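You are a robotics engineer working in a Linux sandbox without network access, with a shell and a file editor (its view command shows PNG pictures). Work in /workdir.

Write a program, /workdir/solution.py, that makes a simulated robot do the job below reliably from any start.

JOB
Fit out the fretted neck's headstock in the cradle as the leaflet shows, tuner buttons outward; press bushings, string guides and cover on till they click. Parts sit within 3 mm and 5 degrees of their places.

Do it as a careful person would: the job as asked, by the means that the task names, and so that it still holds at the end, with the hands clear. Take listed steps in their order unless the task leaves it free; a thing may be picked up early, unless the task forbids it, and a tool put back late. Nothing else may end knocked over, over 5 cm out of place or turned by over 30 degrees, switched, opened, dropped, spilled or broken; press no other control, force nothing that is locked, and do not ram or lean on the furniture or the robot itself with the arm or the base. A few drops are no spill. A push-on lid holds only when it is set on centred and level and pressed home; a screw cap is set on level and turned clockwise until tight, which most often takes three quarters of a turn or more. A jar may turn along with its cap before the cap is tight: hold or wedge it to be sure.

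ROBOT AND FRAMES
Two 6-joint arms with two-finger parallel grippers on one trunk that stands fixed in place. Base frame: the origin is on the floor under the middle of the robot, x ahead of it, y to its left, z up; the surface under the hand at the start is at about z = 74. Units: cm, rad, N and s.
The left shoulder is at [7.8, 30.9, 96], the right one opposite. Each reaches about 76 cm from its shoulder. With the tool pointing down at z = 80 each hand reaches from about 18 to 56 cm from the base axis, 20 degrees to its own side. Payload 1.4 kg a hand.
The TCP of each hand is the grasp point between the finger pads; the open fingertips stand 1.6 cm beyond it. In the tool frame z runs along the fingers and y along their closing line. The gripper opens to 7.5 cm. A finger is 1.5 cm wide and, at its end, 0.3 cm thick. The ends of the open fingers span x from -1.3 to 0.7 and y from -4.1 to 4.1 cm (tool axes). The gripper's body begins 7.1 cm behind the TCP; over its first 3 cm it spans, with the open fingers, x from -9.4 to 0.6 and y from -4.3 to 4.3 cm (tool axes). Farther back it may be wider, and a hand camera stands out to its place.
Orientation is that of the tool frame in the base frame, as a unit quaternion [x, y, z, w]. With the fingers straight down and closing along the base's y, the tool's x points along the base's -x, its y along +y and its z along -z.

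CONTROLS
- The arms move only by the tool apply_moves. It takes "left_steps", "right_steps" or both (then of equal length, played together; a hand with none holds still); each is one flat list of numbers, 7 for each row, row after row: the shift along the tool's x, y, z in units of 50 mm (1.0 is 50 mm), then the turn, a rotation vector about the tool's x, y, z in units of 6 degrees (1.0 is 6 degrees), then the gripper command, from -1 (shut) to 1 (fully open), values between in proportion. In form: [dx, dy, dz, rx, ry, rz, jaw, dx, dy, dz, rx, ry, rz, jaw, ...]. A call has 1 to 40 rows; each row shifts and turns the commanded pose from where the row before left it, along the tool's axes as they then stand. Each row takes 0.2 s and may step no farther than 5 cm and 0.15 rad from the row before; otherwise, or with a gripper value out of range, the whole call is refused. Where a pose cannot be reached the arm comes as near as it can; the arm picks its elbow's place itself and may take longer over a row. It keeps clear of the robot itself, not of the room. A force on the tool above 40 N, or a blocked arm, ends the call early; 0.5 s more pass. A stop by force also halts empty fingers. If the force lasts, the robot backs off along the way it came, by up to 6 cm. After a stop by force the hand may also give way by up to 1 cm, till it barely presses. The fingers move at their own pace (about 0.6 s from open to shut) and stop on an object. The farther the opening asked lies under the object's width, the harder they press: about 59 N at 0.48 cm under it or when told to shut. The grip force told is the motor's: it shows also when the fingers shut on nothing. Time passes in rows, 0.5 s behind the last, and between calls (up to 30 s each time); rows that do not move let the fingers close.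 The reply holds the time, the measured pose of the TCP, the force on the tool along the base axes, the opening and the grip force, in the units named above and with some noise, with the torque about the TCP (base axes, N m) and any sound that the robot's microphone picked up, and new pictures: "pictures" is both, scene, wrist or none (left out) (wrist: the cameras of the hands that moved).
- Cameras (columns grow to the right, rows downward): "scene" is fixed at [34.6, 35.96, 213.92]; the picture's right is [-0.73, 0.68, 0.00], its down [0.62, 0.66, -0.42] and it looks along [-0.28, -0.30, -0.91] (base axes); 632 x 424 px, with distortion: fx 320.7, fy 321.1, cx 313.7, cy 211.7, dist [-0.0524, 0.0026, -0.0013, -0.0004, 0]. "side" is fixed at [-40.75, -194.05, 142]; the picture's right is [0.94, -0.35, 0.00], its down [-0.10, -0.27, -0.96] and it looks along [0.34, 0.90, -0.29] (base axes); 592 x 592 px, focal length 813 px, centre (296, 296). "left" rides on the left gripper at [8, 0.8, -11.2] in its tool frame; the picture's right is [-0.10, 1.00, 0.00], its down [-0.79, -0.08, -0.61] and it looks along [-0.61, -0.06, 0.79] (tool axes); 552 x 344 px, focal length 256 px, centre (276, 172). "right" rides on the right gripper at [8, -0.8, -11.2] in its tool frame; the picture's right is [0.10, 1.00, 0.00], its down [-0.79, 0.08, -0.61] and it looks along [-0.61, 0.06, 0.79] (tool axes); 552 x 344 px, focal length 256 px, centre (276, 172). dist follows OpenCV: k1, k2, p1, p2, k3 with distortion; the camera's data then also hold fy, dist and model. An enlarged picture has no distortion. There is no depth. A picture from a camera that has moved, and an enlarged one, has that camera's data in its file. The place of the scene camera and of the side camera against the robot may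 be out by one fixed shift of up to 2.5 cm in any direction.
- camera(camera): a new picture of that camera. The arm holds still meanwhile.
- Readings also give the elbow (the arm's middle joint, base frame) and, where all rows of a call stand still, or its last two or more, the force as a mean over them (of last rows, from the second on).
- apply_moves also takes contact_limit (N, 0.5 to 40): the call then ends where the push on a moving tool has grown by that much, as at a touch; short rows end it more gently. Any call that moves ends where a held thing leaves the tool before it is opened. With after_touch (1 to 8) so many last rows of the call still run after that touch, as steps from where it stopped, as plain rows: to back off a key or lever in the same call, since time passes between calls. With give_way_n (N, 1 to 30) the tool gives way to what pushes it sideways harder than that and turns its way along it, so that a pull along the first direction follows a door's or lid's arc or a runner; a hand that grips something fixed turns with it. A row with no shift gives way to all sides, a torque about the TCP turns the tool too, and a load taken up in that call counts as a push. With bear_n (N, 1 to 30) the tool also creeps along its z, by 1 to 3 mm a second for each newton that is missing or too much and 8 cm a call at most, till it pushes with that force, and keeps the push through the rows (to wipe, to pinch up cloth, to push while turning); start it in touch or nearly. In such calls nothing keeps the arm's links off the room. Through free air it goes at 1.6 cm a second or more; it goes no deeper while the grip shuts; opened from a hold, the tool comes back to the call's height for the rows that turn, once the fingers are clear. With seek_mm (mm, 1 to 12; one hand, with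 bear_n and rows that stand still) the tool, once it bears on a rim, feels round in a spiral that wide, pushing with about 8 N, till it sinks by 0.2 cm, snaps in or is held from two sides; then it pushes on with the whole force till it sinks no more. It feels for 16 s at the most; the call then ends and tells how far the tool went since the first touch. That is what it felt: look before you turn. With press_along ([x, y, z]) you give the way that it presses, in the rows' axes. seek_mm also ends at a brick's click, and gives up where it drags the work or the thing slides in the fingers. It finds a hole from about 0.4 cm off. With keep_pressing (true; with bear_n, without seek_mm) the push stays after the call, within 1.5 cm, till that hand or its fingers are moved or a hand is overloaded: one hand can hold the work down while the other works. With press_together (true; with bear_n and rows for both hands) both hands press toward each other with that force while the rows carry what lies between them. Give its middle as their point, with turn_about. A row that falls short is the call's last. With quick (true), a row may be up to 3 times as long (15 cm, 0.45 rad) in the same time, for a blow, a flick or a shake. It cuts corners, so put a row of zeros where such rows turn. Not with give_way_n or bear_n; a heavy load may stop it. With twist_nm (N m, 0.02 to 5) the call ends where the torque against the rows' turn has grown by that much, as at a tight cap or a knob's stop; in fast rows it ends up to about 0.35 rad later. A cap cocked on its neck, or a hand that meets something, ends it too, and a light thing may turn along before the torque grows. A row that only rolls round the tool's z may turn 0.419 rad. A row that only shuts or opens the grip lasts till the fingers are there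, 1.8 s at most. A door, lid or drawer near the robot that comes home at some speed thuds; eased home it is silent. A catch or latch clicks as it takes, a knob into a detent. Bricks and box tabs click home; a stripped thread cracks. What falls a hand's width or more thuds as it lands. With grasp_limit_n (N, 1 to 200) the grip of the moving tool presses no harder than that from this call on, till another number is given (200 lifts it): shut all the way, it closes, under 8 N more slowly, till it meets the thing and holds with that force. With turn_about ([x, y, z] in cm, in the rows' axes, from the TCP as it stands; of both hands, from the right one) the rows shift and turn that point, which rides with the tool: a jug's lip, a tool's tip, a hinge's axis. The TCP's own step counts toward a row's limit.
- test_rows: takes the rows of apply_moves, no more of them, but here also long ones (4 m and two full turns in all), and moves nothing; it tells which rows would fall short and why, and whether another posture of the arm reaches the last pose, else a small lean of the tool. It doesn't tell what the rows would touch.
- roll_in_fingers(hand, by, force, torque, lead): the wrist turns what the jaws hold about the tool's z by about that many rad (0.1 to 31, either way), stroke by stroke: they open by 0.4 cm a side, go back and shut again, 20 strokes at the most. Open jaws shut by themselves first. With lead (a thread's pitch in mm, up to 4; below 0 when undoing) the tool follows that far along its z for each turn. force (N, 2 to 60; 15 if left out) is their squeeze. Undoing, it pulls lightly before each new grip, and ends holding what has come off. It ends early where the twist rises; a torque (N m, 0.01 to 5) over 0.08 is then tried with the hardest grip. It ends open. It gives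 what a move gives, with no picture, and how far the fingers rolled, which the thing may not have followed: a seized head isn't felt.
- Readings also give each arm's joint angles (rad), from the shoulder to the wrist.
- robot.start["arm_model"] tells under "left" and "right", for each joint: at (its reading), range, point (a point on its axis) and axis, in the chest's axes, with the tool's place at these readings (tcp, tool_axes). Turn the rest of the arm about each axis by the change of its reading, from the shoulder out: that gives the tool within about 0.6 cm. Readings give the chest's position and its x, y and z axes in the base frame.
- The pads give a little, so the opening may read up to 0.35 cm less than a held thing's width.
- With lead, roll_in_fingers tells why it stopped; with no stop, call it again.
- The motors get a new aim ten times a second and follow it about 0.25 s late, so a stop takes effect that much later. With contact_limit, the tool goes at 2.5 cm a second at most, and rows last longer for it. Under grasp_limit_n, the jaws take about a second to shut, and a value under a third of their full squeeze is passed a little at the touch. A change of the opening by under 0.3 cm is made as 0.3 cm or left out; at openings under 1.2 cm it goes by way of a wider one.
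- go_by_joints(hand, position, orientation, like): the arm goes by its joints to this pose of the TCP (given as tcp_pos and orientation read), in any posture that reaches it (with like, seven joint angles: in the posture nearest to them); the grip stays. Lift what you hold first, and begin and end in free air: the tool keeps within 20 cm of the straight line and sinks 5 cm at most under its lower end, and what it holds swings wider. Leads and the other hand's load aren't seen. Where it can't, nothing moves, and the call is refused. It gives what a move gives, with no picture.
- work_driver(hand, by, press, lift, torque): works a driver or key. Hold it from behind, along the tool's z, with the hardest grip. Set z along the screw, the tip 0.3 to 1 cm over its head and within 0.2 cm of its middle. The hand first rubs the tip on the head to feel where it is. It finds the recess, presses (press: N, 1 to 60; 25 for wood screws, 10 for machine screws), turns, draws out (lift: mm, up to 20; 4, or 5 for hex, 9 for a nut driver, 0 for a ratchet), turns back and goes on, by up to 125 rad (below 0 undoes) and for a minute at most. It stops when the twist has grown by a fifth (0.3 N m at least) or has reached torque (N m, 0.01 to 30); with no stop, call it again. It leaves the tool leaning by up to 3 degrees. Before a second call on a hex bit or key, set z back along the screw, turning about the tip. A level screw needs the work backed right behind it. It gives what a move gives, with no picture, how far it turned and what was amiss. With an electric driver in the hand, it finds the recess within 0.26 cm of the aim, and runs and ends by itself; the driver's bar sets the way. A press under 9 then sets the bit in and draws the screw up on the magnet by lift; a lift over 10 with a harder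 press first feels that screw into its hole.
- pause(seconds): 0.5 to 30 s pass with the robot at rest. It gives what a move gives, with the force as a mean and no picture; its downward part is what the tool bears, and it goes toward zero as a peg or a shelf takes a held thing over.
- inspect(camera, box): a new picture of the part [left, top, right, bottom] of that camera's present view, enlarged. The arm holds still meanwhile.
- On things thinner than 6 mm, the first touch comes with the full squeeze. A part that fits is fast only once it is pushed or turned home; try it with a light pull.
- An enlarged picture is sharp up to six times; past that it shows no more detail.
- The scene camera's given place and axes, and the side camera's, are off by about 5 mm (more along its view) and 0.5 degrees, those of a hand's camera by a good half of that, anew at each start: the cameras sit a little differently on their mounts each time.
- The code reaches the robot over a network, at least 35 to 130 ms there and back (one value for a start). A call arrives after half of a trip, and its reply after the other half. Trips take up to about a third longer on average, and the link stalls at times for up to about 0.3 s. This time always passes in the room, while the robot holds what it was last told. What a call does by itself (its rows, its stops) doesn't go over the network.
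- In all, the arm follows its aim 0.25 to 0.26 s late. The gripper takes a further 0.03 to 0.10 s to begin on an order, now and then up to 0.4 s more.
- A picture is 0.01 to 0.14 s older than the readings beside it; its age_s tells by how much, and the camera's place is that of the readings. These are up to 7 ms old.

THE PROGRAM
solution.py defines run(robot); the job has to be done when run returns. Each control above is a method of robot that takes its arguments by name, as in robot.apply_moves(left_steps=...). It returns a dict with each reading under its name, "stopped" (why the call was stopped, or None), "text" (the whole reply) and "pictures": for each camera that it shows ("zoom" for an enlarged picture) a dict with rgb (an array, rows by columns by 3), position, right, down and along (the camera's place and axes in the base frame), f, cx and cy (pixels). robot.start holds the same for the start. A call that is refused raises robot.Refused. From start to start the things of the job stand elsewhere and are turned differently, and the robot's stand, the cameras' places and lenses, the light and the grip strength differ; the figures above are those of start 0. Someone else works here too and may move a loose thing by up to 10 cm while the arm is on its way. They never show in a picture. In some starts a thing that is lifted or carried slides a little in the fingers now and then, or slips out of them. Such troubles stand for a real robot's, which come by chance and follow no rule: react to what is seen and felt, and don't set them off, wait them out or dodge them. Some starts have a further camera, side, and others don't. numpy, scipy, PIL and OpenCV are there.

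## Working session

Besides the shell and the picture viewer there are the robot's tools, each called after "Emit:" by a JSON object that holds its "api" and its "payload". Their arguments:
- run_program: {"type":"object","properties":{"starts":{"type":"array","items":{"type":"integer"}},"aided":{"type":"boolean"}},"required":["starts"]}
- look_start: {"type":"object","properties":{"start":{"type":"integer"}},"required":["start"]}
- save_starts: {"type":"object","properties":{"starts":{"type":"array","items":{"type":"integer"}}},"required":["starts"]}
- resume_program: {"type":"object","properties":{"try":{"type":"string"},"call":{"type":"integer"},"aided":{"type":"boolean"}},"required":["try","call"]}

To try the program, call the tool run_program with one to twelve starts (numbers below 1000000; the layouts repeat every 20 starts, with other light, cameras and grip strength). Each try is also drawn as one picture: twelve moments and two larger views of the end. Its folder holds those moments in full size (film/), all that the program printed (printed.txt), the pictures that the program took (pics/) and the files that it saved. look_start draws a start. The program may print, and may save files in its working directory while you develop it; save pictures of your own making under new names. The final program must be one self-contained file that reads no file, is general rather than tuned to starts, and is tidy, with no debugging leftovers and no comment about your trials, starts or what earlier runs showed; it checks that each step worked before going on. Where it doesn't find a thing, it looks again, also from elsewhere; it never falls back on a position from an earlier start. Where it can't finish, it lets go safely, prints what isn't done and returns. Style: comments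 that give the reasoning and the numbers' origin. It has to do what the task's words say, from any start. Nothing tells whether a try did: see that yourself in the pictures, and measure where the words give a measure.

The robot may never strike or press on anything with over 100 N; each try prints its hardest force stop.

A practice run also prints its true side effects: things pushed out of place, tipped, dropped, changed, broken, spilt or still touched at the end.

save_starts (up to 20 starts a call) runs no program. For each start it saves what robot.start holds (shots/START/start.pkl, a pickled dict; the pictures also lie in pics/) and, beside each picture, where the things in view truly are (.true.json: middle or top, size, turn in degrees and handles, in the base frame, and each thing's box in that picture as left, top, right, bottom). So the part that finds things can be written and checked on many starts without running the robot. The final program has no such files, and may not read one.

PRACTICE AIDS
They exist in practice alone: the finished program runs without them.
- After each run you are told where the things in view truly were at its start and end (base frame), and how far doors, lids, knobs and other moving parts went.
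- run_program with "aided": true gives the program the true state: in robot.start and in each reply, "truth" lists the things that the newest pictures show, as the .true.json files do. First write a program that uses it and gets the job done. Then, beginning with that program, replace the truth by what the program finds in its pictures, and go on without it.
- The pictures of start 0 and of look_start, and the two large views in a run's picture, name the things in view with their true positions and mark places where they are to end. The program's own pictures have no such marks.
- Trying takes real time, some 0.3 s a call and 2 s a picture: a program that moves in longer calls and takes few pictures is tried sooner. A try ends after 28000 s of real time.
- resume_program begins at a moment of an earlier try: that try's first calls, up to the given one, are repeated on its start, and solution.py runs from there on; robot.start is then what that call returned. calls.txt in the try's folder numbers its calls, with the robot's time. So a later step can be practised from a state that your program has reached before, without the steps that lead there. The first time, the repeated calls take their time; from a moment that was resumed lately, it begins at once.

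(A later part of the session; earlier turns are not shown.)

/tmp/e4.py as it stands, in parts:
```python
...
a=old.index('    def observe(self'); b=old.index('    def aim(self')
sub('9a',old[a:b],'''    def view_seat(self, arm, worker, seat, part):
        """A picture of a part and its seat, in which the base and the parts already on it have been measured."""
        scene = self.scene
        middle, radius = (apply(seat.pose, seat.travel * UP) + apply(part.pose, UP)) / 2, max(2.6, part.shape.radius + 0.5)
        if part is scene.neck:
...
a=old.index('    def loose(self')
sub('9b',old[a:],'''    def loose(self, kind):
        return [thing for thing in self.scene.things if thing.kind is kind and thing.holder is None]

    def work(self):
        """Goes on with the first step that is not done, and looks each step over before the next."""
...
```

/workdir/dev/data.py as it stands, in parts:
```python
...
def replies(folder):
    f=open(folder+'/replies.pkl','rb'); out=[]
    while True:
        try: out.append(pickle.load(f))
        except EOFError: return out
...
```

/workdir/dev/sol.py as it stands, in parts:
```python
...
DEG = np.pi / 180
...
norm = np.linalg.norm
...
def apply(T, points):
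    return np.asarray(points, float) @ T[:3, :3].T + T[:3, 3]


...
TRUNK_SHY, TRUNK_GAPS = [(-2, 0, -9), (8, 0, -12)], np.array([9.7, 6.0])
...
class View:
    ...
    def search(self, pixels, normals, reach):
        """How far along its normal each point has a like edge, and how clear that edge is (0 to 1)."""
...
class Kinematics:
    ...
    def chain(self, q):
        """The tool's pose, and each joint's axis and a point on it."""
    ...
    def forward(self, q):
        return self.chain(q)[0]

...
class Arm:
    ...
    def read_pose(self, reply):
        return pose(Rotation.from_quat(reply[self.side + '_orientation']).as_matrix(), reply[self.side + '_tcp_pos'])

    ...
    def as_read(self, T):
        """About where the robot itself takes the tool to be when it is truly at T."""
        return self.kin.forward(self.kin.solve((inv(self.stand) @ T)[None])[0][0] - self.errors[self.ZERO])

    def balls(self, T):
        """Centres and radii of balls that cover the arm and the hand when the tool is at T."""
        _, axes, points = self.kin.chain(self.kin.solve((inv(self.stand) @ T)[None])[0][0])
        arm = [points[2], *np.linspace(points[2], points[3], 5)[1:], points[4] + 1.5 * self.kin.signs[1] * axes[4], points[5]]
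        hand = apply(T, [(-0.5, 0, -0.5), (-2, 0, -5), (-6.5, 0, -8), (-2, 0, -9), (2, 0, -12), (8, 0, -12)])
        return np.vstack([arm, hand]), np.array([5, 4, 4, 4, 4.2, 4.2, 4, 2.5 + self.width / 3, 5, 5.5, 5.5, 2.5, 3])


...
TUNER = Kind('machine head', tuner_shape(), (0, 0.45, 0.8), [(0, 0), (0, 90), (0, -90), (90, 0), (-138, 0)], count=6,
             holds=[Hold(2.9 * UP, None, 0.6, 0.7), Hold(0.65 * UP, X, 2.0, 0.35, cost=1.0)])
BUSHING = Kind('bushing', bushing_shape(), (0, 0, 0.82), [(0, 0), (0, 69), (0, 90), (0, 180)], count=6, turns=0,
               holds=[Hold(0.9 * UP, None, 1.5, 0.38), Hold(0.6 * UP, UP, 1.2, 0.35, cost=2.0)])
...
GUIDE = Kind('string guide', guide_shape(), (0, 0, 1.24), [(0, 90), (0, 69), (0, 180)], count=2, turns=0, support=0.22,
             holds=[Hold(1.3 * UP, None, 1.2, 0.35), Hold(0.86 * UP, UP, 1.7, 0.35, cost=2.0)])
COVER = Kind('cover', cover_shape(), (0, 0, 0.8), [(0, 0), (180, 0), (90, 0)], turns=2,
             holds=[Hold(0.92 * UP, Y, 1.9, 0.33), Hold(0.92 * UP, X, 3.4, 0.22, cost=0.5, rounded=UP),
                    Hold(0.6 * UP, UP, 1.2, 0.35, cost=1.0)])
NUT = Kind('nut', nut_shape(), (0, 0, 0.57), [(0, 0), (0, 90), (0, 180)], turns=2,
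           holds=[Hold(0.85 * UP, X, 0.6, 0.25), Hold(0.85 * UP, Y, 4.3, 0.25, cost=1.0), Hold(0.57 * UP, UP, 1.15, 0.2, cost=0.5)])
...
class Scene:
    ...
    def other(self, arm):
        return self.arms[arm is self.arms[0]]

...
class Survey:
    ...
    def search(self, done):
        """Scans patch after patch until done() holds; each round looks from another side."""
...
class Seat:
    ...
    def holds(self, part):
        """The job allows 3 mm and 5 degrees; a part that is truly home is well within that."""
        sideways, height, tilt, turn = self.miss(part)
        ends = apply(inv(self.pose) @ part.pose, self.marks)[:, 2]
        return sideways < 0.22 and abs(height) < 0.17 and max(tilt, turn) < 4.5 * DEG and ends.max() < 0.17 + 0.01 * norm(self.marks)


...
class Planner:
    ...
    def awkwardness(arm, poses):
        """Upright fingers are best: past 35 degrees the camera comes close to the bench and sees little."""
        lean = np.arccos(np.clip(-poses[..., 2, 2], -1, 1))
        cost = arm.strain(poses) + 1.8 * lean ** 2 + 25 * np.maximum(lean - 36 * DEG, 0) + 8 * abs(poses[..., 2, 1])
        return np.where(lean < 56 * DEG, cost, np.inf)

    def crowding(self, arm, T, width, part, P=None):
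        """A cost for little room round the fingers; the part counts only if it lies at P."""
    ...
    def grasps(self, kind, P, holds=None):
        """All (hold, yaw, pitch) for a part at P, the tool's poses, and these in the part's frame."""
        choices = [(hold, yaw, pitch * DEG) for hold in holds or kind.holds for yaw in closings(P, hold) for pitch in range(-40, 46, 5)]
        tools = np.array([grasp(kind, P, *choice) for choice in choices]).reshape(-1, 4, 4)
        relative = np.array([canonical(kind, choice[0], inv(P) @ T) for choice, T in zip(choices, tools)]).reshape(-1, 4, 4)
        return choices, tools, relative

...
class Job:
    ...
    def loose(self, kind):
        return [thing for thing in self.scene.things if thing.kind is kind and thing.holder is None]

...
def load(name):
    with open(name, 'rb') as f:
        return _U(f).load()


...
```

```bash
cd /workdir && sed -n 95,282p src/2_shapes.py; cat dev/hooks2.py dev/lg.sh dev/why.py; cat /tmp/r.py
```

```text
def oblong(xs, ys, z):
    return level([(xs[0], ys[0]), (xs[1], ys[0]), (xs[1], ys[1]), (xs[0], ys[1])], z)


def line(points):
    points = np.asarray(points, float)
    return np.stack([points[:-1], points[1:]], 1)


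def loop(points):
    return line(np.vstack([points, points[:1]]))


def span(middle, half):
    return middle - half, middle + half


# All sizes below are measured from close-up pictures of the parts.  The frames of the cradle and
# of the neck have their origin under the middle pair of posts, with x toward the headstock's tip.
BENCH_Z = 74.0
PITCH, ROW = 3.8, 2.4
POSTS = [(i * PITCH, j * ROW) for j in (-1, 1) for i in (-1, 0, 1)]

BOARD_TOP, BOARD_HALF, BOARD_END, BOARD_LENGTH = 1.97, 6.62, 9.69, 69.05
PLATE_TOP, PLATE_BACK, PLATE_FRONT, PLATE_HALF, POCKET_HALF = 2.33, -6.78, 7.18, 6.18, 1.08
SADDLE_BACK, SADDLE_FRONT, SADDLE_GAP, SADDLE_HALF, SADDLE_TOP = -55.36, -49.3, 2.77, 4.61, 4.37
TUNER_HALF, TUNER_HEIGHT, NECK_SEAT = 0.97, 1.07, 3.12


def cradle_shape():
    board_x, board_y = (BOARD_END - BOARD_LENGTH, BOARD_END), span(0, BOARD_HALF)
    plate_x, plate_y, plate_z = (PLATE_BACK, PLATE_FRONT), span(0, PLATE_HALF), (BOARD_TOP, PLATE_TOP)
    saddle_x, floor = (SADDLE_BACK, SADDLE_FRONT), BOARD_TOP + TUNER_HEIGHT
    # The plate is a lattice of bars round the pockets, so that their floors count as seen.
    cuts_x = np.r_[PLATE_BACK, np.ravel([span(i * PITCH, POCKET_HALF) for i in (-1, 0, 1)]), PLATE_FRONT]
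    cuts_y = np.r_[-PLATE_HALF, span(-ROW, POCKET_HALF), span(ROW, POCKET_HALF), PLATE_HALF]
    solids = [box(board_x, board_y, (0, BOARD_TOP)), box(saddle_x, span(0, SADDLE_GAP), (BOARD_TOP, floor))]
    solids += [box(xs, plate_y, plate_z) for xs in cuts_x.reshape(-1, 2)]
    solids += [box(plate_x, ys, plate_z) for ys in cuts_y.reshape(-1, 2)]
    creases = [loop(oblong(span(x, POCKET_HALF), span(y, POCKET_HALF), z)) for x, y in POSTS for z in plate_z]
    creases += [loop(oblong(plate_x, plate_y, z)) for z in plate_z]
    creases += [loop(oblong(board_x, board_y, BOARD_TOP)), loop(oblong(saddle_x, span(0, SADDLE_GAP), floor))]
    for side in (-1, 1):
        inner, lip, outer = side * SADDLE_GAP, side * (SADDLE_GAP + 0.5), side * SADDLE_HALF
        solids.append(np.vstack([box(saddle_x, (inner, outer), (BOARD_TOP, SADDLE_TOP - 0.5)),
                                 oblong(saddle_x, (lip, outer), SADDLE_TOP)]))
        creases += [loop(oblong(saddle_x, (lip, outer), SADDLE_TOP)),
                    loop(oblong(saddle_x, (inner, outer), BOARD_TOP))]
    return Shape(map(Solid, solids), creases)


BLOCK_X, BLOCK_Y, BLOCK_TOP = 19.2, -1.4, 1.32        # its usual place by the cradle
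BLOCK_HALF_X, BLOCK_HALF_Y = 5.2, 7.83
PEG_X, PEG_STEP_X, PEG_Y, PEG_STEP_Y, PEG_RADIUS, PEG_TOP = -0.21, 3.2, 5.48, 3.5, 0.26, 2.19
RAIL_X, RAIL_Y, RAIL_HALF, RAIL_GAP, RAIL_TOP = 1.8, -5.34, 1.61, 0.51, 1.54


def block_shape():
    xs, ys = span(0, BLOCK_HALF_X), span(0, BLOCK_HALF_Y)
    peg = lathe((PEG_RADIUS, BLOCK_TOP), (PEG_RADIUS, PEG_TOP - 0.1), (PEG_RADIUS / 2, PEG_TOP), sides=12)
    solids = [Solid(box(xs, ys, (0, BLOCK_TOP)))]
    solids += [Solid(peg + [PEG_X + i * PEG_STEP_X, PEG_Y - j * PEG_STEP_Y, 0], 'wood')
               for i in (0, 1) for j in (0, 1, 2)]
    solids += [Solid(box(span(RAIL_X, RAIL_HALF), span(y, 0.12), (BLOCK_TOP, RAIL_TOP)), 'wood')
               for y in span(RAIL_Y, RAIL_GAP)]
    holes = [loop(ring(0.25, BLOCK_TOP, PEG_X - PEG_STEP_X, PEG_Y - j * PEG_STEP_Y, 12)) for j in (0, 1)]
    return Shape(solids, [loop(oblong(xs, ys, BLOCK_TOP))] + holes)


HEAD_TOP, HOLE_RADIUS = 1.36, 0.5
GUIDE_X, GUIDE_Y, GUIDE_HOLE = -1.9, 1.2, 0.23
RECESS_X, RECESS_HALF_X, RECESS_HALF_Y = -5.3, 1.16, 0.49
RAMP_FOOT, RAMP_KNEE, RAMP_TOP = -7.21, -8.49, 2.29
SLOT_X, SLOT_HALF, SLOT_FLOOR = -9.3, 0.34, 1.87
FRETBOARD_TOP, NECK_HALF, HEEL_X, HEEL_HALF = 2.41, 2.13, -56.25, 2.81
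HEAD_OUTLINE = [(-7.51, 2.31), (-5.64, 4.00), (5.89, 3.68), (6.50, 0.99), (7.86, -1.20),
                (5.29, -3.67), (-5.68, -3.96), (-7.50, -2.30)]


def neck_shape():
    across, (back, front) = span(0, NECK_HALF), span(SLOT_X, SLOT_HALF)
    board = [(back, NECK_HALF), (HEEL_X, HEEL_HALF), (HEEL_X, -HEEL_HALF), (back, -NECK_HALF)]
    solids = [np.vstack([level(HEAD_OUTLINE, 0), level(HEAD_OUTLINE, HEAD_TOP)]),
              np.vstack([box((front, RAMP_FOOT), across, (0, HEAD_TOP)), oblong((front, RAMP_KNEE), across, RAMP_TOP)]),
              box((back, front), across, (0, SLOT_FLOOR)),
              np.vstack([level(board, 0.8), level(board, FRETBOARD_TOP)]),
              box((HEEL_X, HEEL_X + 8), span(0, HEEL_HALF - 0.1), (0, 0.8))]
    creases = [loop(ring(HOLE_RADIUS, HEAD_TOP, x, y)) for x, y in POSTS]
    creases += [loop(ring(GUIDE_HOLE, HEAD_TOP, GUIDE_X, y, 16)) for y in span(0, GUIDE_Y)]
    creases += [loop(oblong(span(RECESS_X, RECESS_HALF_X), span(0, RECESS_HALF_Y), HEAD_TOP)),
                line(level(HEAD_OUTLINE, HEAD_TOP)), loop(level(board, FRETBOARD_TOP)),
                loop(oblong((front, RAMP_KNEE), across, RAMP_TOP))]
    creases += [line([(x, -NECK_HALF, z), (x, NECK_HALF, z)])
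                for x, z in ((back, SLOT_FLOOR), (front, SLOT_FLOOR), (RAMP_FOOT, HEAD_TOP))]
    return Shape(map(Solid, solids), creases)


COLLAR_RADIUS, COLLAR_TOP, POST_RADIUS, POST_KNEE, POST_TIP, POST_TOP = 0.46, 1.53, 0.29, 3.51, 0.22, 3.77
SHAFT_RADIUS, SHAFT_Z, BUTTON_HALF, BUTTON_NEAR, BUTTON_FAR, BUTTON_THICK = 0.19, 0.79, 0.9, 2.2, 3.39, 0.28


def tuner_shape():
    """A machine head: origin under the post, button toward +y."""
    shaft = lathe((SHAFT_RADIUS, TUNER_HALF - 0.05), (SHAFT_RADIUS, BUTTON_NEAR + 0.1), sides=12)
    return Shape([
        Solid(box(span(0, TUNER_HALF), span(0, TUNER_HALF), (0, TUNER_HEIGHT), 0.12), 'gold'),
        Solid(lathe((COLLAR_RADIUS, TUNER_HEIGHT - 0.05), (COLLAR_RADIUS, COLLAR_TOP - 0.1),
                    (POST_RADIUS, COLLAR_TOP), sides=16), 'gold'),
        Solid(lathe((POST_RADIUS, COLLAR_TOP - 0.05), (POST_RADIUS, POST_KNEE), (POST_TIP, POST_TOP)), 'steel'),
        Solid(shaft[:, [0, 2, 1]] + SHAFT_Z * UP, 'gold'),
        Solid(box(span(0, BUTTON_HALF), (BUTTON_NEAR, BUTTON_FAR), span(SHAFT_Z, BUTTON_THICK), 0.25), 'pale')])


SLEEVE_RADIUS, SLEEVE_TOP, FLANGE_RADIUS, FLANGE_KNEE = 0.46, 0.75, 0.72, 1.09
BUSHING_RIM, BUSHING_TOP, BORE_RADIUS = 0.63, 1.23, 0.32


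def bushing_shape():
    return Shape([Solid(lathe((SLEEVE_RADIUS - 0.05, 0), (SLEEVE_RADIUS, 0.07), (SLEEVE_RADIUS, SLEEVE_TOP + 0.05)), 'gold'),
                  Solid(lathe((FLANGE_RADIUS, SLEEVE_TOP), (FLANGE_RADIUS, FLANGE_KNEE),
                              (BUSHING_RIM, BUSHING_TOP), sides=32), 'gold')],
                 [loop(ring(BORE_RADIUS, z)) for z in (0, BUSHING_TOP)] + [loop(ring(BUSHING_RIM, BUSHING_TOP))])


PIN_RADIUS, PIN_TOP, STEP_RADIUS, STEP_TOP = 0.19, 0.78, 0.38, 1.08
KNOB_RADIUS, KNOB_KNEE, KNOB_RIM, KNOB_TOP = 0.59, 1.58, 0.42, 1.7


def guide_shape():
    return Shape([Solid(lathe((PIN_RADIUS / 2, 0), (PIN_RADIUS, 0.15), (PIN_RADIUS, PIN_TOP + 0.05), sides=16), 'steel'),
                  Solid(lathe((STEP_RADIUS, PIN_TOP), (STEP_RADIUS, STEP_TOP + 0.05)), 'steel'),
                  Solid(lathe((KNOB_RADIUS, STEP_TOP), (KNOB_RADIUS, KNOB_KNEE), (KNOB_RIM, KNOB_TOP), sides=32), 'steel')],
                 [loop(ring(KNOB_RIM, KNOB_TOP)), loop(ring(KNOB_RADIUS, KNOB_KNEE))])


TAB_HALF_X, TAB_HALF_Y, TAB_TOP, COVER_HALF_X, COVER_HALF_Y, COVER_TOP = 1.12, 0.39, 0.67, 1.7, 0.94, 1.2


def cover_shape():
    layers = []
    for inset, z in ((0, TAB_TOP), (0, COVER_TOP - 0.17), (0.05, COVER_TOP - 0.05), (0.17, COVER_TOP)):
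        disc = ring(COVER_HALF_Y - inset, z, sides=32)
        layers += [disc[disc[:, 0] * side > -0.01] + [side * (COVER_HALF_X - COVER_HALF_Y), 0, 0] for side in (-1, 1)]
    return Shape([Solid(box(span(0, TAB_HALF_X), span(0, TAB_HALF_Y), (0, TAB_TOP + 0.05), 0.05), 'pale'),
                  Solid(np.vstack(layers), 'pale')])


NUT_HALF_X, NUT_HALF_Y, NUT_TOP, GROOVE_STEP = 0.3, 2.15, 1.11, 0.7


def nut_shape():
    xs, ys = span(0, NUT_HALF_X), span(0, NUT_HALF_Y)
    grooves = [line([(x, i * GROOVE_STEP + side * 0.05, NUT_TOP) for x in xs]) for i in np.arange(6) - 2.5 for side in (-1, 1)]
    return Shape([Solid(box(xs, ys, (0, NUT_TOP)), 'pale')], [loop(oblong(xs, ys, NUT_TOP))] + grooves)


# A finger's cross-sections from the tip back: tool z, x of the back and front edges, and y of the
# inner and outer faces, counted from half the opening.
FINGER = [(1.6, -0.4, 0.62, -0.02, 0.286), (-1.16, -2.9, 0.65, 0.07, 0.763), (-3.5, -5.05, 0.66, 0.23, 1.73),
          (-4.6, -9.2, 0.66, 0.25, 2.2), (-7.1, -9.4, 0.66, 0.3, 3.2)]
TIP_Z, TIP_BACK, TIP_FRONT = FINGER[0][:3]


def finger_shape(side):
    """One finger; its creases are the edges that outline it in its own hand's camera."""
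    cuts = np.array([oblong((back, front), (side * inner, side * outer), z) for z, back, front, inner, outer in FINGER])
    creases = [line(cuts[0, :3]), line(cuts[:3, 0]), line(cuts[:3, 2])]
    return Shape([Solid(cuts[i:i + 2].reshape(-1, 3)) for i in range(len(cuts) - 1)], creases)


FINGERS = {side: finger_shape(side) for side in (-1, 1)}
# The gripper's body, its motor and the camera on its stalk, each 0.6 cm larger than it is.
HAND_BODY = Shape(map(Solid, [box((-10, 1.2), span(0, 5.6), (-10.7, -6.6)), box((-8.2, -0.6), span(0, 3.8), (-18, -10)),
                              box((-1, 10.6), span(0, 2.6), (-14.5, -9.6))]))
GRIPPER = Shape(HAND_BODY.solids[:1])
# What stands round the cradle, in its frame, each 1 cm larger than it is: the window sill that
# overhangs the heel end, the leaflet on its stand, and the wall.
ROOM = Shape(map(Solid, [box((-75, -17.8), (-30, -6.2), (18.5, 25.5)),
                         np.vstack([oblong((-14.5, 30), (-30, -10), 0), oblong((-14.5, 30), (-30, -20), 30)]),
                         box((-75, 50), (-40, -24.5), (0, 60))]))
BENCH_X, BENCH_Y = (-62.0, 33.0), (-10.8, 25.8)       # the part of the top that is open from above
# The robot's own platform and mast in the base frame, and how far it keeps the middles of the gripper's
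# body and of the camera from them.
TRUNK = Shape(map(Solid, [box((-14, 13), (-44, 44), (80, 89.5)), box((-8, 3), (-5, 5), (89, 150))]))
TRUNK_SHY, TRUNK_GAPS = [(-2, 0, -9), (8, 0, -12)], np.array([9.7, 6.0])



# ======================================================================= handling hooks
def wrap(cls, name, before=None, after=None):
    inner = getattr(cls, name)

    def outer(self, *a, **k):
        if before:
            before(self, *a, **k)
        r = inner(self, *a, **k)
        if after:
            after(r, self, *a, **k)
        return r
    setattr(cls, name, outer)


def tool_text(T):
    return '%s lean%.0f' % (T[:3, 3].round(2), np.arccos(-T[2, 2]) / DEG)


def miss_text(seat, part):
    T = inv(seat.pose) @ part.pose
    s, h, t, u = seat.miss(part)
    A = adjoint(inv(part.pose)) @ (part.sensitivity() - seat.base.sensitivity())
    sd = np.sqrt(np.diag(A @ part.belief.P @ A.T))
    return 'xy %s h %.3f tilt %.1f turn %.1f sd %s' % ((seat.pose[:3, :3] @ T[:3, 3])[:2].round(3), h, t / DEG, u / DEG, (sd * [1, 1, 1, 57, 57, 57]).round(3))


def truth_near(point, name=None):
    t = DEV.get('reply', {}).get('truth')
    t = t['things'] if isinstance(t, dict) else (t or [])
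    t = [x for x in t if name is None or name in x['name']]
    if not t:
        return ''
    x = min(t, key=lambda x: norm(np.array(x['centre']) - point))
    return 'TRUTH %s %s yaw %s tilt %s' % (x['name'], x['centre'], x.get('yaw'), x.get('tilt'))


wrap(Planner, 'plan', after=lambda w, s, *a: log('PLAN', w.part.kind.name, w.part.place.round(1), w.arm.side, 'cost %.1f hold %d yaw %.0f pitch %.0f open %.1f' % (
    w.cost, w.part.kind.holds.index(w.hold) if w.hold in w.part.kind.holds else -1, w.yaw / DEG, w.pitch / DEG, w.opening), 'seat' if w.goal[0] else 'STOPOVER', w.goal[1][:3, 3].round(1)))
wrap(Survey, 'confirm', after=lambda r, s, arm, part, closely=False: log('  confirm', part.place.round(2), 'in tool', apply(inv(arm.tool), part.place).round(2), truth_near(part.place)))
wrap(Arm, 'grip', after=lambda r, s, o, **k: log('  grip', s.side, '%.2f -> %.2f' % (o, s.width)))
wrap(Hands, 'check_held', after=lambda r, s, arm, view=None: view is None and log('  held', apply(arm.held.T, arm.held.hold.point).round(2), 'tilt %.1f' % (angle(arm.held.pose[:3, 2], UP) / DEG)))
wrap(Hands, 'observe', after=lambda r, s, w, seat: log('  observe', miss_text(seat, w.held), truth_near(w.held.place)))
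wrap(Survey, 'sound', after=lambda r, s, seat, part, views: log('  sound', seat.kind.name, seat.T[:2, 3].round(1), '%.2f' % r, miss_text(seat, part), truth_near(part.place)))
wrap(Job, 'review', before=lambda s, kind: log('REVIEW', kind and kind.name), after=lambda r, s, kind: log('  seats', ''.join('D' if x.done else 'w' if x.part else '-' for x in s.seats)))
wrap(Survey, 'follow_up', after=lambda r, s, t: log('  follow_up', t.kind.name, t.pose[:3, 3].round(2)))
wrap(Halt, '__init__', before=lambda s, *a: log('HALT', *a))
_measure = Scene.measure


def measure_hook(self, view, thing):
    r = _measure(self, view, thing)
    if r is False:
        f = self.fit(view, thing)
        note(view, 'FAILED %s s%.2f n%d z%.1f' % (thing.kind.name, f.support, f.count, f.surprise))
        if view is DEV['view'] and DEV['img'] is not None:
            draw(DEV['img'], view, f.shape, f.T, f.screens, (255, 0, 0), 5)
        if thing.holder:
            log('      failed', thing.kind.name, view.arm.side, 's%.2f n%d z%.1f' % (f.support, f.count, f.surprise))
    return r


Scene.measure = measure_hook
wrap(Hands, 'watch', after=lambda r, s, w, *a, **k: log('  watch from', s.scene.other(w).camera[:3, 3].round(1), 'worker eye', w.camera[:3, 3].round(1), tool_text(w.tool)))
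wrap(Hands, 'let_go', before=lambda s, arm, base=None: log('  let go'))
wrap(Hands, 'press', before=lambda s, seat, f: log('PRESS', seat.kind.name), after=lambda r, s, seat, f: log('  pressed', r.side, seat.clicked))
wrap(Hands, 'insert', before=lambda s, arm, seat, goal: log('INSERT', seat.kind.name, seat.T[:3, 3].round(1)))
wrap(Job, 'check', after=lambda r, s, seat: log('CHECK', seat.kind.name, 'done' if seat.done else 'not yet'))
wrap(Job, 'recover', before=lambda s, place, kind: log('RECOVER', place))
wrap(Setback, '__init__', before=lambda s, *a: log('SETBACK', *a))


def q_before(s, *a, **k):
    DEV['q'], DEV['tool'], DEV['c0'] = s.q.copy(), s.tool.copy(), DEV['calls']


def moved(s):
    return 'got %s tcp %s in %d' % (((s.q - DEV['q']) * 1000).round(1), (s.tool[:3, 3] - DEV['tool'][:3, 3]).round(3), DEV['calls'] - DEV['c0'])


def creep_before(s, wanted, *a):
    q_before(s)
    DEV['want'] = wanted()


wrap(Arm, 'creep', creep_before, lambda r, s, wanted, *a: r and log('    creep', (DEV['want'] * 1000).round(1), moved(s), 'left', (wanted() * 1000).round(1)))
wrap(Arm, 'push', q_before, lambda r, s, change, force, point, wiggle=0: log('    push', force, wiggle, (change * 1000).round(1), moved(s)))
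wrap(Arm, 'bear', q_before, lambda r, s, force, point: log('    bear', force, moved(s), 'F', s.reply[s.side + '_contact_force'], 'clicks', s.clicks))
wrap(Arm, 'move', q_before, lambda r, s, T, *a, **k: log('    move', s.side, tool_text(T), 'miss', (s.tool[:3, 3] - T[:3, 3]).round(2), 'in', DEV['calls'] - DEV['c0']))


def checkpoint(job, *a):
    flush_overlay()
    if os.path.isdir('snap'):
        os.makedirs('ck', exist_ok=True)
        dump(job, 'ck/%04d.pkl' % DEV['calls'])
        log('CHECKPOINT', DEV['calls'], 'time', DEV.get('reply', {}).get('time_s'))


wrap(Job, 'advance', before=checkpoint)
#!/bin/bash
# lg.sh folder from-pattern [lines] [exclude-pattern]
awk -v p="$2" '$0 ~ p {f=1} f' /workdir/runs/$1/log.txt | grep -v "TEXT taken\|TEXT stops so far\|CHECKPOINT\|TEXT heard: snap" | grep -v "${4:-XXXX}" | sed 's/ sd \[[^]]*\]//; s/TRUTH.*//; s/ cpu[0-9]*//; s/  */ /g; s/\[c[0-9]* \(p[0-9]*\)\]/\1/; s/\[ /[/g; s/ turn 0.0//; s/machine head/MH/g' | cut -c1-150 | head -${3:-100}
from data import *
def parts_room(S,arm,T,width):
    out={}
    centres,radii=arm.balls(T); bodies=[('f-',*arm.fingers(T,width)[0]),('f+',*arm.fingers(T,width)[1]),('body',HAND_BODY,T)]+([('held',arm.held.shape,T@arm.held.T)] if arm.held else [])
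    out['apart']=S.apart(arm,T)
    for i,so in enumerate(TRUNK.solids):
        low,high=so.corners.min(0),so.corners.max(0); near=apply(arm.as_read(T),TRUNK_SHY); out['trunk%d'%i]=(norm(near-np.clip(near,low,high),axis=1)-TRUNK_GAPS).min()+0.7
    local=apply(inv(S.cradle.T),centres[:7])
    for i,solid in enumerate(ROOM.solids):
        d=solid.distance(local)-radii[:7]+1.2; out['room%d-ball%d'%(i,d.argmin())]=d.min()
    for n,sh,P in bodies:
        out[n+'-room']=gap(sh,P,ROOM,S.cradle.T,3)+0.7
        out[n+'-bench']=apply(P,sh.corners)[:,2].min()-BENCH_Z+0.15
        for t in S.things:
            if t.holder is not arm: k=n+'-'+t.kind.name; out[k]=min(out.get(k,9),gap(sh,P,t.shape,t.pose,3))
    return ' '.join('%s %.2f'%kv for kv in sorted(out.items(),key=lambda kv:kv[1])[:3])
def why(S,arm,goal):
    start=arm.tool
    print('start',start[:3,3],parts_room(S,arm,start,arm.width),'strain',arm.strain(start,0.01)); print('goal',goal[:3,3],parts_room(S,arm,goal,arm.width),'strain',arm.strain(goal,0.01))
    ends=[(P[:2,3],min(0.5,S.room(arm,P,arm.width))-0.1) for P in (start,goal)]
    need=lambda P:min(1.2,*(room+0.5*norm(P[:2,3]-end) for end,room in ends))
    top=max(start[2,3],goal[2,3])
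    ways=[[]]+[[raised(P,top+h-P[2,3]) for P in (start,goal)] for h in (0,1.5,3.5,7,13)]+[[raised(start,h),raised(goal,h)] for h in (4,8)]
    ways+=[[raised(start,a),S.ready(arm),raised(goal,b)] for a,b in ((8,8),(8,0),(0,8),(3,3),(0,0))]
    for k,stops in enumerate(ways):
        stops=[start,*stops,goal]; poses=[P for a,b in zip(stops,stops[1:]) if abs(a-b).max()>0.01 for P in arm.straight(a,b)]
        for P in poses:
            if not np.isfinite(arm.strain(P,margin=0.01)): print(k,'strain',P[:3,3],arm.kin.solve((inv(arm.stand)@P)[None])); break
            if S.room(arm,P,arm.width)<need(P): print(k,'need %.2f'%need(P),P[:3,3],parts_room(S,arm,P,arm.width)); break
        else: print(k,'ok')
import sys; sys.path.insert(0,'/workdir/dev')
from data import *
np.set_printoptions(precision=3, suppress=True, linewidth=170)
f=open('/workdir/runs/%s/replies.pkl'%sys.argv[1],'rb'); a,b=int(sys.argv[2]),int(sys.argv[3]); side=sys.argv[4]
while True:
    try: n,name,kw,r=pickle.load(f)
    except EOFError: break
    if a<=n<=b and name in('apply_moves','go_by_joints'):
        rows=np.reshape(kw.get(side+'_steps',[0]*7),(-1,7))
        print(n,name,len(rows),'sum',(rows[:,:3].sum(0)*5).round(2),(rows[:,3:6].sum(0)*6).round(1),'tcp',r[side+'_tcp_pos'],'F',r[side+'_contact_force'],'q',r[side+'_joint angles'],r['stopped'], [l for l in r['text'].split('\n') if not l.startswith(('left_','right_','chest','time_s','stops so'))])
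```

```bash
cd /workdir && ls runs | tail -13; for s in 100 101 102 103 104 105 106 107 113 115 117 118; do echo "== $s"; grep "SETBACK\|HALT" runs/022_start$s/log.txt | sed 's/ cpu[0-9]*//' | cut -c1-140; done
```

```text
021_start9
022_start100
022_start101
022_start102
022_start103
022_start104
022_start105
022_start106
022_start107
022_start113
022_start115
022_start117
022_start118
== 100
[c501 p178] HALT something holds the right arm back
[c1035 p357] SETBACK the bushing is not where it was [29.436 26.658 74.822]
[c1140 p392] SETBACK the left arm fell short
[c1147 p393] SETBACK the left arm fell short
[c1167 p397] SETBACK the left arm fell short
[c1187 p401] SETBACK the left arm fell short
[c1207 p405] SETBACK the left arm fell short
[c1227 p409] SETBACK the left arm fell short
[c1247 p413] SETBACK the left arm fell short
[c1266 p417] SETBACK the string guide is not where it was [22.769  1.35  74.523]
[c1291 p423] SETBACK the left arm fell short
[c1311 p427] SETBACK the left arm fell short
[c1331 p431] SETBACK the left arm fell short
[c1351 p435] SETBACK the left arm fell short
== 101
[c117 p48] SETBACK the machine head is not where it was [44.032 25.655 74.794]
[c431 p140] SETBACK the fingers are stopped short of the machine head [65.165 37.083 74.79 ]
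[c475 p150] SETBACK the fingers are stopped short of the machine head [65.153 37.113 74.787]
[c668 p210] SETBACK the right arm fell short
== 102
[c974 p328] HALT something is in the way of the left hand
[c998 p332] HALT something is in the way of the left hand
[c1017 p335] HALT something is in the way of the left hand
[c1036 p338] HALT something is in the way of the left hand
[c1055 p341] HALT something is in the way of the left hand
[c1079 p345] HALT something is in the way of the left hand
[c1112 p352] HALT something is in the way of the left hand
[c1128 p355] HALT something holds the left arm back
[c1385 p424] HALT the left arm: stopped in row 9 (left hand): the arm was blocked (hand on something outside); the commanded pose is now the
[c1751 p506] HALT the right arm: stopped in row 9 (right hand): the arm was blocked (hand on something outside); the commanded pose is now t
== 103
[c354 p132] SETBACK the right arm fell short
[c1518 p469] HALT the right arm: stopped in row 8 (right hand): the arm was blocked (hand on something outside); the commanded pose is now t
[c1608 p488] SETBACK the fingers are stopped short of the cover [60.924 12.283 76.128]
[c1854 p546] SETBACK the nut is not where it was [55.555 14.502 75.925]
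[c1881 p554] SETBACK the nut is not where it was [55.095 14.462 75.9  ]
== 104
[c1320 p437] SETBACK the string guide cannot be set down as it is held
[c1323 p437] SETBACK the string guide cannot be set down as it is held
[c1369 p447] HALT the right arm: stopped in row 7 (right hand): the arm was blocked (hand on something outside); the commanded pose is now t
[c1373 p449] SETBACK the string guide is not in its seat [59.859 -0.019 77.674]
[c1694 p546] HALT something holds the right arm back
[c1788 p569] HALT the right arm: stopped in row 4 (right hand): the force on the tool passed its limit at 40 N (the readings are from after 
[c1826 p577] SETBACK the nut cannot be set down as it is held
[c1858 p582] SETBACK the nut is not where it was [39.235  7.427 74.581]
== 105
[c905 p299] SETBACK the right arm fell short
[c1269 p398] SETBACK the left arm fell short
[c1433 p440] SETBACK the cover is not where it was [29.68   3.38  74.824]
== 106
[c510 p180] HALT something is in the way of the left hand
[c642 p216] HALT something holds the right arm back
[c925 p296] HALT the left arm: stopped in row 8 (left hand): the arm was blocked (hand on something outside); the commanded pose is now the 
[c958 p304] HALT the left arm: stopped in row 7 (left hand): the arm was blocked (hand on something outside); the commanded pose is now the 
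[c1160 p361] HALT the right arm: stopped in row 7 (right hand): the arm was blocked (hand on something outside); the commanded pose is now t
[c1352 p409] SETBACK the left arm fell short
[c1822 p540] SETBACK the cover cannot be set down as it is held
== 107
[c401 p154] SETBACK the right arm fell short
[c426 p160] SETBACK the right arm fell short
[c670 p247] SETBACK the bushing is not where it was [24.107 -4.814 74.819]
[c1693 p551] SETBACK the string guide did not go in
[c1696 p551] SETBACK the string guide cannot be set down as it is held
[c1873 p599] SETBACK the cover cannot be set down as it is held
== 113
[c1260 p412] HALT the left arm: stopped in row 7 (left hand): the arm was blocked (hand on something outside); the commanded pose is now the
[c1300 p422] HALT the left arm: stopped in row 6 (left hand): the force on the tool passed its limit at 40 N (the readings are from after th
== 115
[c873 p317] HALT the left arm: stopped in row 7 (left hand): the arm was blocked (hand on something outside); the commanded pose is now the 
[c1029 p360] SETBACK the string guide is not where it was [37.169 -4.738 74.604]
== 117
[c406 p145] SETBACK the machine head cannot be set down as it is held
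[c688 p232] HALT the right arm: stopped in row 8 (right hand): the arm was blocked (hand on something outside); the commanded pose is now th
[c987 p321] HALT the right arm: stopped in row 9 (right hand): the arm was blocked (hand on something outside); the commanded pose is now th
[c1281 p395] SETBACK the string guide is not where it was [32.969 -8.033 74.623]
[c1303 p401] SETBACK the right arm fell short
[c1327 p407] SETBACK the string guide is not where it was [54.453 -9.912 79.908]
== 118
[c1606 p527] SETBACK the nut cannot be set down as it is held
[c1661 p537] HALT something holds the right arm back
```

```bash
cd /workdir && cat dev/data.py | head -40; grep -h "TEXT" runs/022_start*/log.txt | grep -v "taken\|stops so far\|heard: snap" | sed 's/\[c[0-9]* p[0-9]* cpu[0-9]*\]//; s/[0-9.]\+/N/g' | sort | uniq -c | sort -rn | cut -c1-260 | head -30
```

```text
import sys; sys.path.insert(0,'/workdir'); sys.path.insert(0,'/workdir/dev')
from sol import *
import glob, json
KN={'machine head':TUNER,'tuner bushing':BUSHING,'string guide':GUIDE,'truss rod cover':COVER,'slotted bone nut':NUT,'fretted neck':NECK,'neck cradle':CRADLE,'bushing block':BLOCK}
def replies(folder):
    f=open(folder+'/replies.pkl','rb'); out=[]
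    while True:
        try: out.append(pickle.load(f))
        except EOFError: return out
def truth_list(t): return t['things'] if isinstance(t,dict) else (t or [])
def merged(folder,s):
    T={}
    for r in replies(folder):
        for t in truth_list(r[3].get('truth')): T[(t['name'],tuple(np.round(np.array(t['centre'][:2]))))]=t
    for j in glob.glob('/workdir/shots/%d/pics/*.true.json'%(s%20)):
        for t in json.load(open(j))['things']: T.setdefault((t['name'],tuple(np.round(np.array(t['centre'][:2])))),t)
    out=[]
    for t in T.values():
        if t['name'] in KN and not any(o['name']==t['name'] and norm(np.subtract(o['centre'],t['centre']))<0.5 for o in out): out.append(t)
    return out
def tpose(t):
    k=KN[t['name']]; x,y,z=t['centre']; yaw=t['yaw']*DEG; base=74.0 if t['foot_top_z'][0]<74.7 else 75.35
    if k is TUNER: return at(x,y,base,yaw)@at(0,-1.2,0)
    if k is NECK: return at(x,y,74,yaw+np.pi)@at(24.26,0,0)
    if k is CRADLE: return at(x,y,74,yaw+np.pi)@at(24.8,0,0)
    if k is BLOCK: return at(x,y,74,yaw+np.pi)
    if t['tilt']>10: return None
    return at(x,y,base,yaw)
def union(items):
    so=[];cr=[]
    for sh,T in items:
        so+=[Solid(apply(T,s.corners),s.finish) for s in sh.solids]
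        if len(sh.creases): cr.append(apply(T,sh.corners[sh.creases]))
    return Shape(so,cr)
if __name__=='__main__':
    for folder in sys.argv[1:]:
        s=int(folder.split('start')[1]); tr=merged(folder,s)
        last=load(sorted(glob.glob(folder+'/snap/*.pkl'))[-1])['scene']
        if not any(t['name']=='neck cradle' for t in tr):
            x,y=last.cradle.T[:2,3]; tr.append(dict(name='neck cradle',centre=[42.8+5*round((x-42.8)/5),-23+5*round((y-1.8)/5),76.2],yaw=-90,tilt=0,foot_top_z=[74,78]))
     12  TEXT left hand out of reach, approached as far as the arm can: row N (row N: the arm would meet the robot's body; short by N cm and N rad)
      4  TEXT right hand out of reach, approached as far as the arm can: row N (row N: the arm would meet the robot's body; short by N cm and N rad)
      1  TEXT right hand out of reach, approached as far as the arm can: row N (row N: the arm can't take that pose from this posture; short by N cm and N rad)
```

```bash
cd /workdir/dev && cat > fs.py <<'EOF'
from data import *
np.set_printoptions(precision=1, suppress=True, linewidth=200)
import re
for folder in sorted(glob.glob('/workdir/runs/022_start*')):
    S=load(sorted(glob.glob(folder+'/snap/*.pkl'))[5])['scene']
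    last=None
    for n,name,kw,r in replies(folder):
        if name=='apply_moves' and 'out of reach' in r['text']:
            side='left' if 'left_steps' in kw else 'right'
            arm=S.arms[side=='right']
            T=arm.read_pose(r); q=np.array(r[side+'_joint angles'])[arm.kin.MOVING]
            c,rad=arm.balls(arm.stand@arm.kin.forward(q+arm.errors[arm.ZERO]))
            oth=S.other(arm); To=oth.read_pose(r)
            print(folder[-3:],n,side,re.search(r'row \d+ \(.*',r['text']).group(0)[-70:], 'rows',len(kw[side+'_steps'])//7)
            print('   tcp',T[:3,3],'z',T[:3,2].round(2)*10,'q',q*57.3,'other tcp',To[:3,3], 'apart %.1f'%(lambda a,b:(norm(a[0][:,None]-b[0],axis=2)-a[1][:,None]-b[1]).min())(arm.balls(arm.stand@arm.kin.forward(q+arm.errors[arm.ZERO])),oth.balls(oth.stand@oth.kin.forward(np.array(r[oth.side+'_joint angles'])[arm.kin.MOVING]+oth.errors[arm.ZERO]))))
            _,ax,pts=arm.kin.chain(q)
            print('   joints',*pts[1:],'body',apply(T,[-2,0,-9]),'cam',apply(T,[8,0,-12]))
EOF
PYTHONPATH=. python3 fs.py
```

```text
Traceback (most recent call last):
  File "/workdir/dev/fs.py", line 1, in <module>
    from data import *
  File "/workdir/dev/data.py", line 2, in <module>
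    from sol import *
  File "/workdir/dev/sol.py", line 16, in <module>
    import cv2
ModuleNotFoundError: No module named 'cv2'
```

```bash
cd /workdir/dev && ls ../runs/022_start100/ck | tail -15; grep PLAN ../runs/022_start100/log.txt | tail -12 | cut -c1-170; grep -n "def load" -A12 sol.py; grep -n "def dump" -A14 sol.py; cat t_job.py
```

```text
1001.pkl
1026.pkl
1052.pkl
1106.pkl
1133.pkl
1159.pkl
1179.pkl
1199.pkl
1219.pkl
1239.pkl
1259.pkl
1283.pkl
1303.pkl
1323.pkl
1343.pkl
[c1052 p363 cpu76] PLAN bushing [29.9 26.  74.7] left cost 3.5 hold 0 yaw -47 pitch -30 open 2.5 seat [-3.8 -2.4  0.6]
[c1133 p392 cpu83] PLAN string guide [ 22.8 -16.   74.6] left cost 9.0 hold 0 yaw -133 pitch 15 open 2.2 STOPOVER [ 26.6 -13.2  74.2]
[c1159 p396 cpu88] PLAN string guide [ 22.7 -16.   74.6] left cost 9.2 hold 0 yaw -134 pitch 15 open 2.2 STOPOVER [ 26.6 -13.2  74.2]
[c1179 p400 cpu93] PLAN string guide [ 22.7 -16.1  74.6] left cost 10.9 hold 0 yaw -134 pitch 15 open 2.2 STOPOVER [ 26.6 -13.2  74.2]
[c1199 p404 cpu98] PLAN string guide [ 22.7 -16.   74.6] left cost 11.5 hold 0 yaw -134 pitch 15 open 2.2 STOPOVER [ 26.6 -13.2  74.2]
[c1219 p408 cpu103] PLAN string guide [ 22.7 -16.   74.6] left cost 10.8 hold 0 yaw -134 pitch 15 open 2.2 STOPOVER [ 26.6 -13.1  74.2]
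[c1239 p412 cpu110] PLAN string guide [ 22.7 -16.   74.6] left cost 13.1 hold 0 yaw -134 pitch 15 open 2.2 STOPOVER [26.6 -5.6 74.2]
[c1259 p416 cpu117] PLAN string guide [22.8  1.3 74.5] left cost 15.1 hold 0 yaw -164 pitch 15 open 2.2 STOPOVER [26.6 -7.1 74.2]
[c1283 p422 cpu121] PLAN string guide [ 22.6 -16.   74.6] left cost 11.3 hold 0 yaw -134 pitch 15 open 2.2 STOPOVER [27.3  8.  74.2]
[c1303 p426 cpu125] PLAN string guide [ 22.6 -16.   74.6] left cost 16.2 hold 0 yaw -134 pitch 15 open 2.2 STOPOVER [ 26.6 -14.6  74.2]
[c1323 p430 cpu129] PLAN string guide [ 22.7 -16.   74.6] left cost 13.0 hold 0 yaw -134 pitch 15 open 2.2 STOPOVER [ 26.6 -14.6  74.2]
[c1343 p434 cpu132] PLAN string guide [ 22.7 -16.   74.6] left cost 14.3 hold 0 yaw -134 pitch 15 open 2.2 STOPOVER [ 26.6 -14.6  74.2]
2563:def load(name):
2564-    with open(name, 'rb') as f:
2565-        return _U(f).load()
2566-
2567-
2568-def log(*a):
2569-    print('[c%d p%d cpu%.0f]' % (DEV['calls'], DEV['pics'], time.process_time() - DEV['t0']), *a, flush=True, file=DEV.get('file') or sys.stdout)
2570-
2571-
2572-class Recorder:
2573-    def __init__(self, robot):
2574-        self._r, self.start, self.Refused = robot, robot.start, robot.Refused
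2575-        DEV['robot'] = self
2558:def dump(o, name):
2559-    with open(name, 'wb') as f:
2560-        _P(f).dump(o)
2561-
2562-
2563-def load(name):
2564-    with open(name, 'rb') as f:
2565-        return _U(f).load()
2566-
2567-
2568-def log(*a):
2569-    print('[c%d p%d cpu%.0f]' % (DEV['calls'], DEV['pics'], time.process_time() - DEV['t0']), *a, flush=True, file=DEV.get('file') or sys.stdout)
2570-
2571-
2572-class Recorder:


def run(robot):
    import traceback
    robot = Recorder(robot)
    job = None
    try:
        if RESUME:
            job = load(RESUME)
            DEV['calls'] = int(RESUME[-8:-4])
        else:
            job = Job(robot)
        job.work()
        checkpoint(job)
        job.leave()
    except StopIteration:
        print('stopped by limit', collections.Counter(s.kind.name for s in job.seats if not s.done))
    except Exception:
        print(traceback.format_exc()[-1500:])
    flush_overlay()
    print(DEV['calls'], DEV['pics'])


def _limit(*a, **k):
    DEV['setbacks'] = DEV.get('setbacks', 0) + 1
    if DEV['setbacks'] > MAXSET or DEV['pics'] > STEPS:
        raise StopIteration


wrap(Job, 'recover', before=_limit)
wrap(Job, 'prepare', after=lambda r, job: report(job.scene))


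def _limit2(*a, **k):
    if DEV['pics'] > STEPS:
        raise StopIteration


wrap(Job, 'advance', before=_limit2)
```

```bash
cd /workdir/dev && cat > opt.py <<'EOF'
from data import *
import sys
np.set_printoptions(precision=2, suppress=True, linewidth=200)
J=load(sys.argv[1]); S=J.scene; pl=J.planner
kind={'guide':GUIDE,'bushing':BUSHING,'cover':COVER,'nut':NUT,'tuner':TUNER}[sys.argv[2]]
print('cradle',S.cradle.T[:3,3],'block',S.block.T[:3,3])
for part in J.loose(kind):
    P=part.pose; print('PART',part.place,'z axis',P[:3,2])
    ch,tools,rel=pl.grasps(kind,P)
    for arm in S.arms:
        aw=pl.awkwardness(arm,tools); out=[]
        for c,T,a in zip(ch,tools,aw):
            if np.isfinite(a):
                cr=min(pl.crowding(arm,T,c[0].width+p,part,P) for p in (1,.5))
                shy=apply(arm.as_read(T),TRUNK_SHY)
                out.append((a+cr+c[0].cost,a,cr,kind.holds.index(c[0]),c[1]/DEG,c[2]/DEG,shy[:,0]))
        for o in sorted(out,key=lambda o:(o[0],o[1]))[:9]: print(arm.side,'tot %.1f awk %.1f crowd %.1f hold %d yaw %.0f pitch %.0f'%o[:6],o[6])
EOF
python3 opt.py ../runs/022_start100/ck/1133.pkl guide
```

```text
cradle [46.79 -3.12 73.99] block [48.19 16.05 73.96]
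PART [22.78  1.34 74.52] z axis [-0.96 -0.27 -0.1 ]
left tot 1.5 awk 0.4 crowd 1.1 hold 0 yaw 16 pitch -20 [28.35 20.3 ]
left tot 1.6 awk 0.5 crowd 1.1 hold 0 yaw 16 pitch -25 [29.07 21.57]
left tot 1.8 awk 0.7 crowd 1.1 hold 0 yaw 16 pitch -30 [29.74 22.84]
left tot 2.0 awk 0.9 crowd 1.1 hold 0 yaw 16 pitch -35 [30.36 24.1 ]
left tot 2.1 awk 1.0 crowd 1.1 hold 0 yaw -164 pitch 15 [23.53 33.62]
left tot 2.4 awk 1.3 crowd 1.1 hold 0 yaw -164 pitch 20 [24.42 34.47]
left tot 2.7 awk 0.0 crowd 0.7 hold 1 yaw -74 pitch 0 [24.09 21.65]
left tot 2.7 awk 0.0 crowd 0.7 hold 1 yaw -74 pitch -5 [24.31 21.94]
left tot 2.8 awk 0.0 crowd 0.7 hold 1 yaw -74 pitch 5 [23.86 21.37]
right tot 1.4 awk 0.3 crowd 1.1 hold 0 yaw 16 pitch -20 [28.24 20.01]
right tot 1.5 awk 0.4 crowd 1.1 hold 0 yaw 16 pitch -25 [28.93 21.25]
right tot 1.9 awk 0.8 crowd 1.1 hold 0 yaw 16 pitch -30 [29.58 22.49]
right tot 2.8 awk 1.7 crowd 1.1 hold 0 yaw 16 pitch -35 [30.16 23.73]
right tot 2.8 awk 0.1 crowd 0.7 hold 1 yaw -254 pitch 10 [23.28 25.73]
right tot 2.9 awk 0.2 crowd 0.7 hold 1 yaw -254 pitch 15 [23.54 26.02]
right tot 3.0 awk 0.3 crowd 0.7 hold 1 yaw -254 pitch 20 [23.8  26.28]
right tot 3.1 awk 0.1 crowd 1.0 hold 1 yaw -254 pitch 5 [23.02 25.43]
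right tot 3.2 awk 0.5 crowd 0.7 hold 1 yaw -254 pitch 25 [24.05 26.52]
PART [49.54 10.27 74.59] z axis [ 1.    0.   -0.01]
left tot 5.3 awk 0.2 crowd 3.1 hold 1 yaw -90 pitch 5 [49.83 50.02]
left tot 5.3 awk 0.2 crowd 3.1 hold 1 yaw -90 pitch 10 [49.84 50.05]
left tot 5.4 awk 0.3 crowd 3.1 hold 1 yaw -90 pitch 15 [49.85 50.08]
left tot 5.5 awk 0.4 crowd 3.1 hold 1 yaw -90 pitch 20 [49.85 50.11]
left tot 5.6 awk 0.5 crowd 3.1 hold 1 yaw -90 pitch 0 [49.82 49.98]
left tot 5.9 awk 0.6 crowd 3.3 hold 1 yaw -90 pitch 25 [49.85 50.14]
left tot inf awk 0.1 crowd inf hold 0 yaw 0 pitch 10 [50.59 40.21]
left tot inf awk 0.1 crowd inf hold 0 yaw 0 pitch 15 [49.71 39.27]
left tot inf awk 0.2 crowd inf hold 0 yaw 0 pitch 20 [48.82 38.41]
right tot inf awk 1.7 crowd inf hold 0 yaw 0 pitch 35 [46.07 36.21]
right tot inf awk 1.9 crowd inf hold 1 yaw 90 pitch 35 [49.55 49.28]
right tot inf awk 3.3 crowd inf hold 0 yaw 0 pitch 40 [45.22 35.7 ]
right tot inf awk 3.5 crowd inf hold 1 yaw 90 pitch 40 [49.56 49.31]
right tot inf awk 5.3 crowd inf hold 0 yaw 0 pitch 45 [44.41 35.29]
right tot inf awk 5.5 crowd inf hold 1 yaw 90 pitch 45 [49.56 49.34]
PART [ 22.82 -15.96  74.57] z axis [-0.69 -0.73  0.  ]
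left tot 0.9 awk 0.3 crowd 0.6 hold 0 yaw -133 pitch 15 [23.51 30.86]
left tot 1.1 awk 0.4 crowd 0.6 hold 0 yaw -133 pitch 20 [24.13 31.45]
left tot 1.2 awk 0.6 crowd 0.6 hold 0 yaw -133 pitch 25 [24.74 31.99]
left tot 1.4 awk 0.8 crowd 0.6 hold 0 yaw -133 pitch 30 [25.34 32.45]
left tot 1.5 awk 0.9 crowd 0.6 hold 0 yaw 47 pitch -15 [26.31 20.17]
left tot 1.6 awk 0.9 crowd 0.6 hold 0 yaw 47 pitch -20 [26.85 21.07]
left tot 1.7 awk 1.0 crowd 0.6 hold 0 yaw -133 pitch 35 [25.92 32.85]
left tot 1.7 awk 1.0 crowd 0.6 hold 0 yaw 47 pitch -25 [27.37 21.98]
left tot 1.8 awk 0.9 crowd 0.9 hold 0 yaw 47 pitch -10 [25.74 19.3 ]
right tot 0.8 awk 0.1 crowd 0.6 hold 0 yaw 47 pitch -15 [26.34 19.86]
right tot 0.9 awk 0.2 crowd 0.6 hold 0 yaw 47 pitch -20 [26.85 20.71]
right tot 1.0 awk 0.3 crowd 0.6 hold 0 yaw 47 pitch -25 [27.33 21.58]
right tot 1.1 awk 0.5 crowd 0.6 hold 0 yaw 47 pitch -30 [27.78 22.45]
right tot 1.3 awk 0.7 crowd 0.6 hold 0 yaw 47 pitch -35 [28.18 23.31]
right tot 2.9 awk 0.2 crowd 0.6 hold 1 yaw -43 pitch -10 [26.51 19.88]
right tot 2.9 awk 0.3 crowd 0.6 hold 1 yaw -43 pitch -15 [27.1  20.77]
right tot 3.0 awk 0.3 crowd 0.6 hold 1 yaw -223 pitch 10 [23.24 30.49]
right tot 3.0 awk 0.4 crowd 0.6 hold 1 yaw -43 pitch -20 [27.66 21.67]
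```

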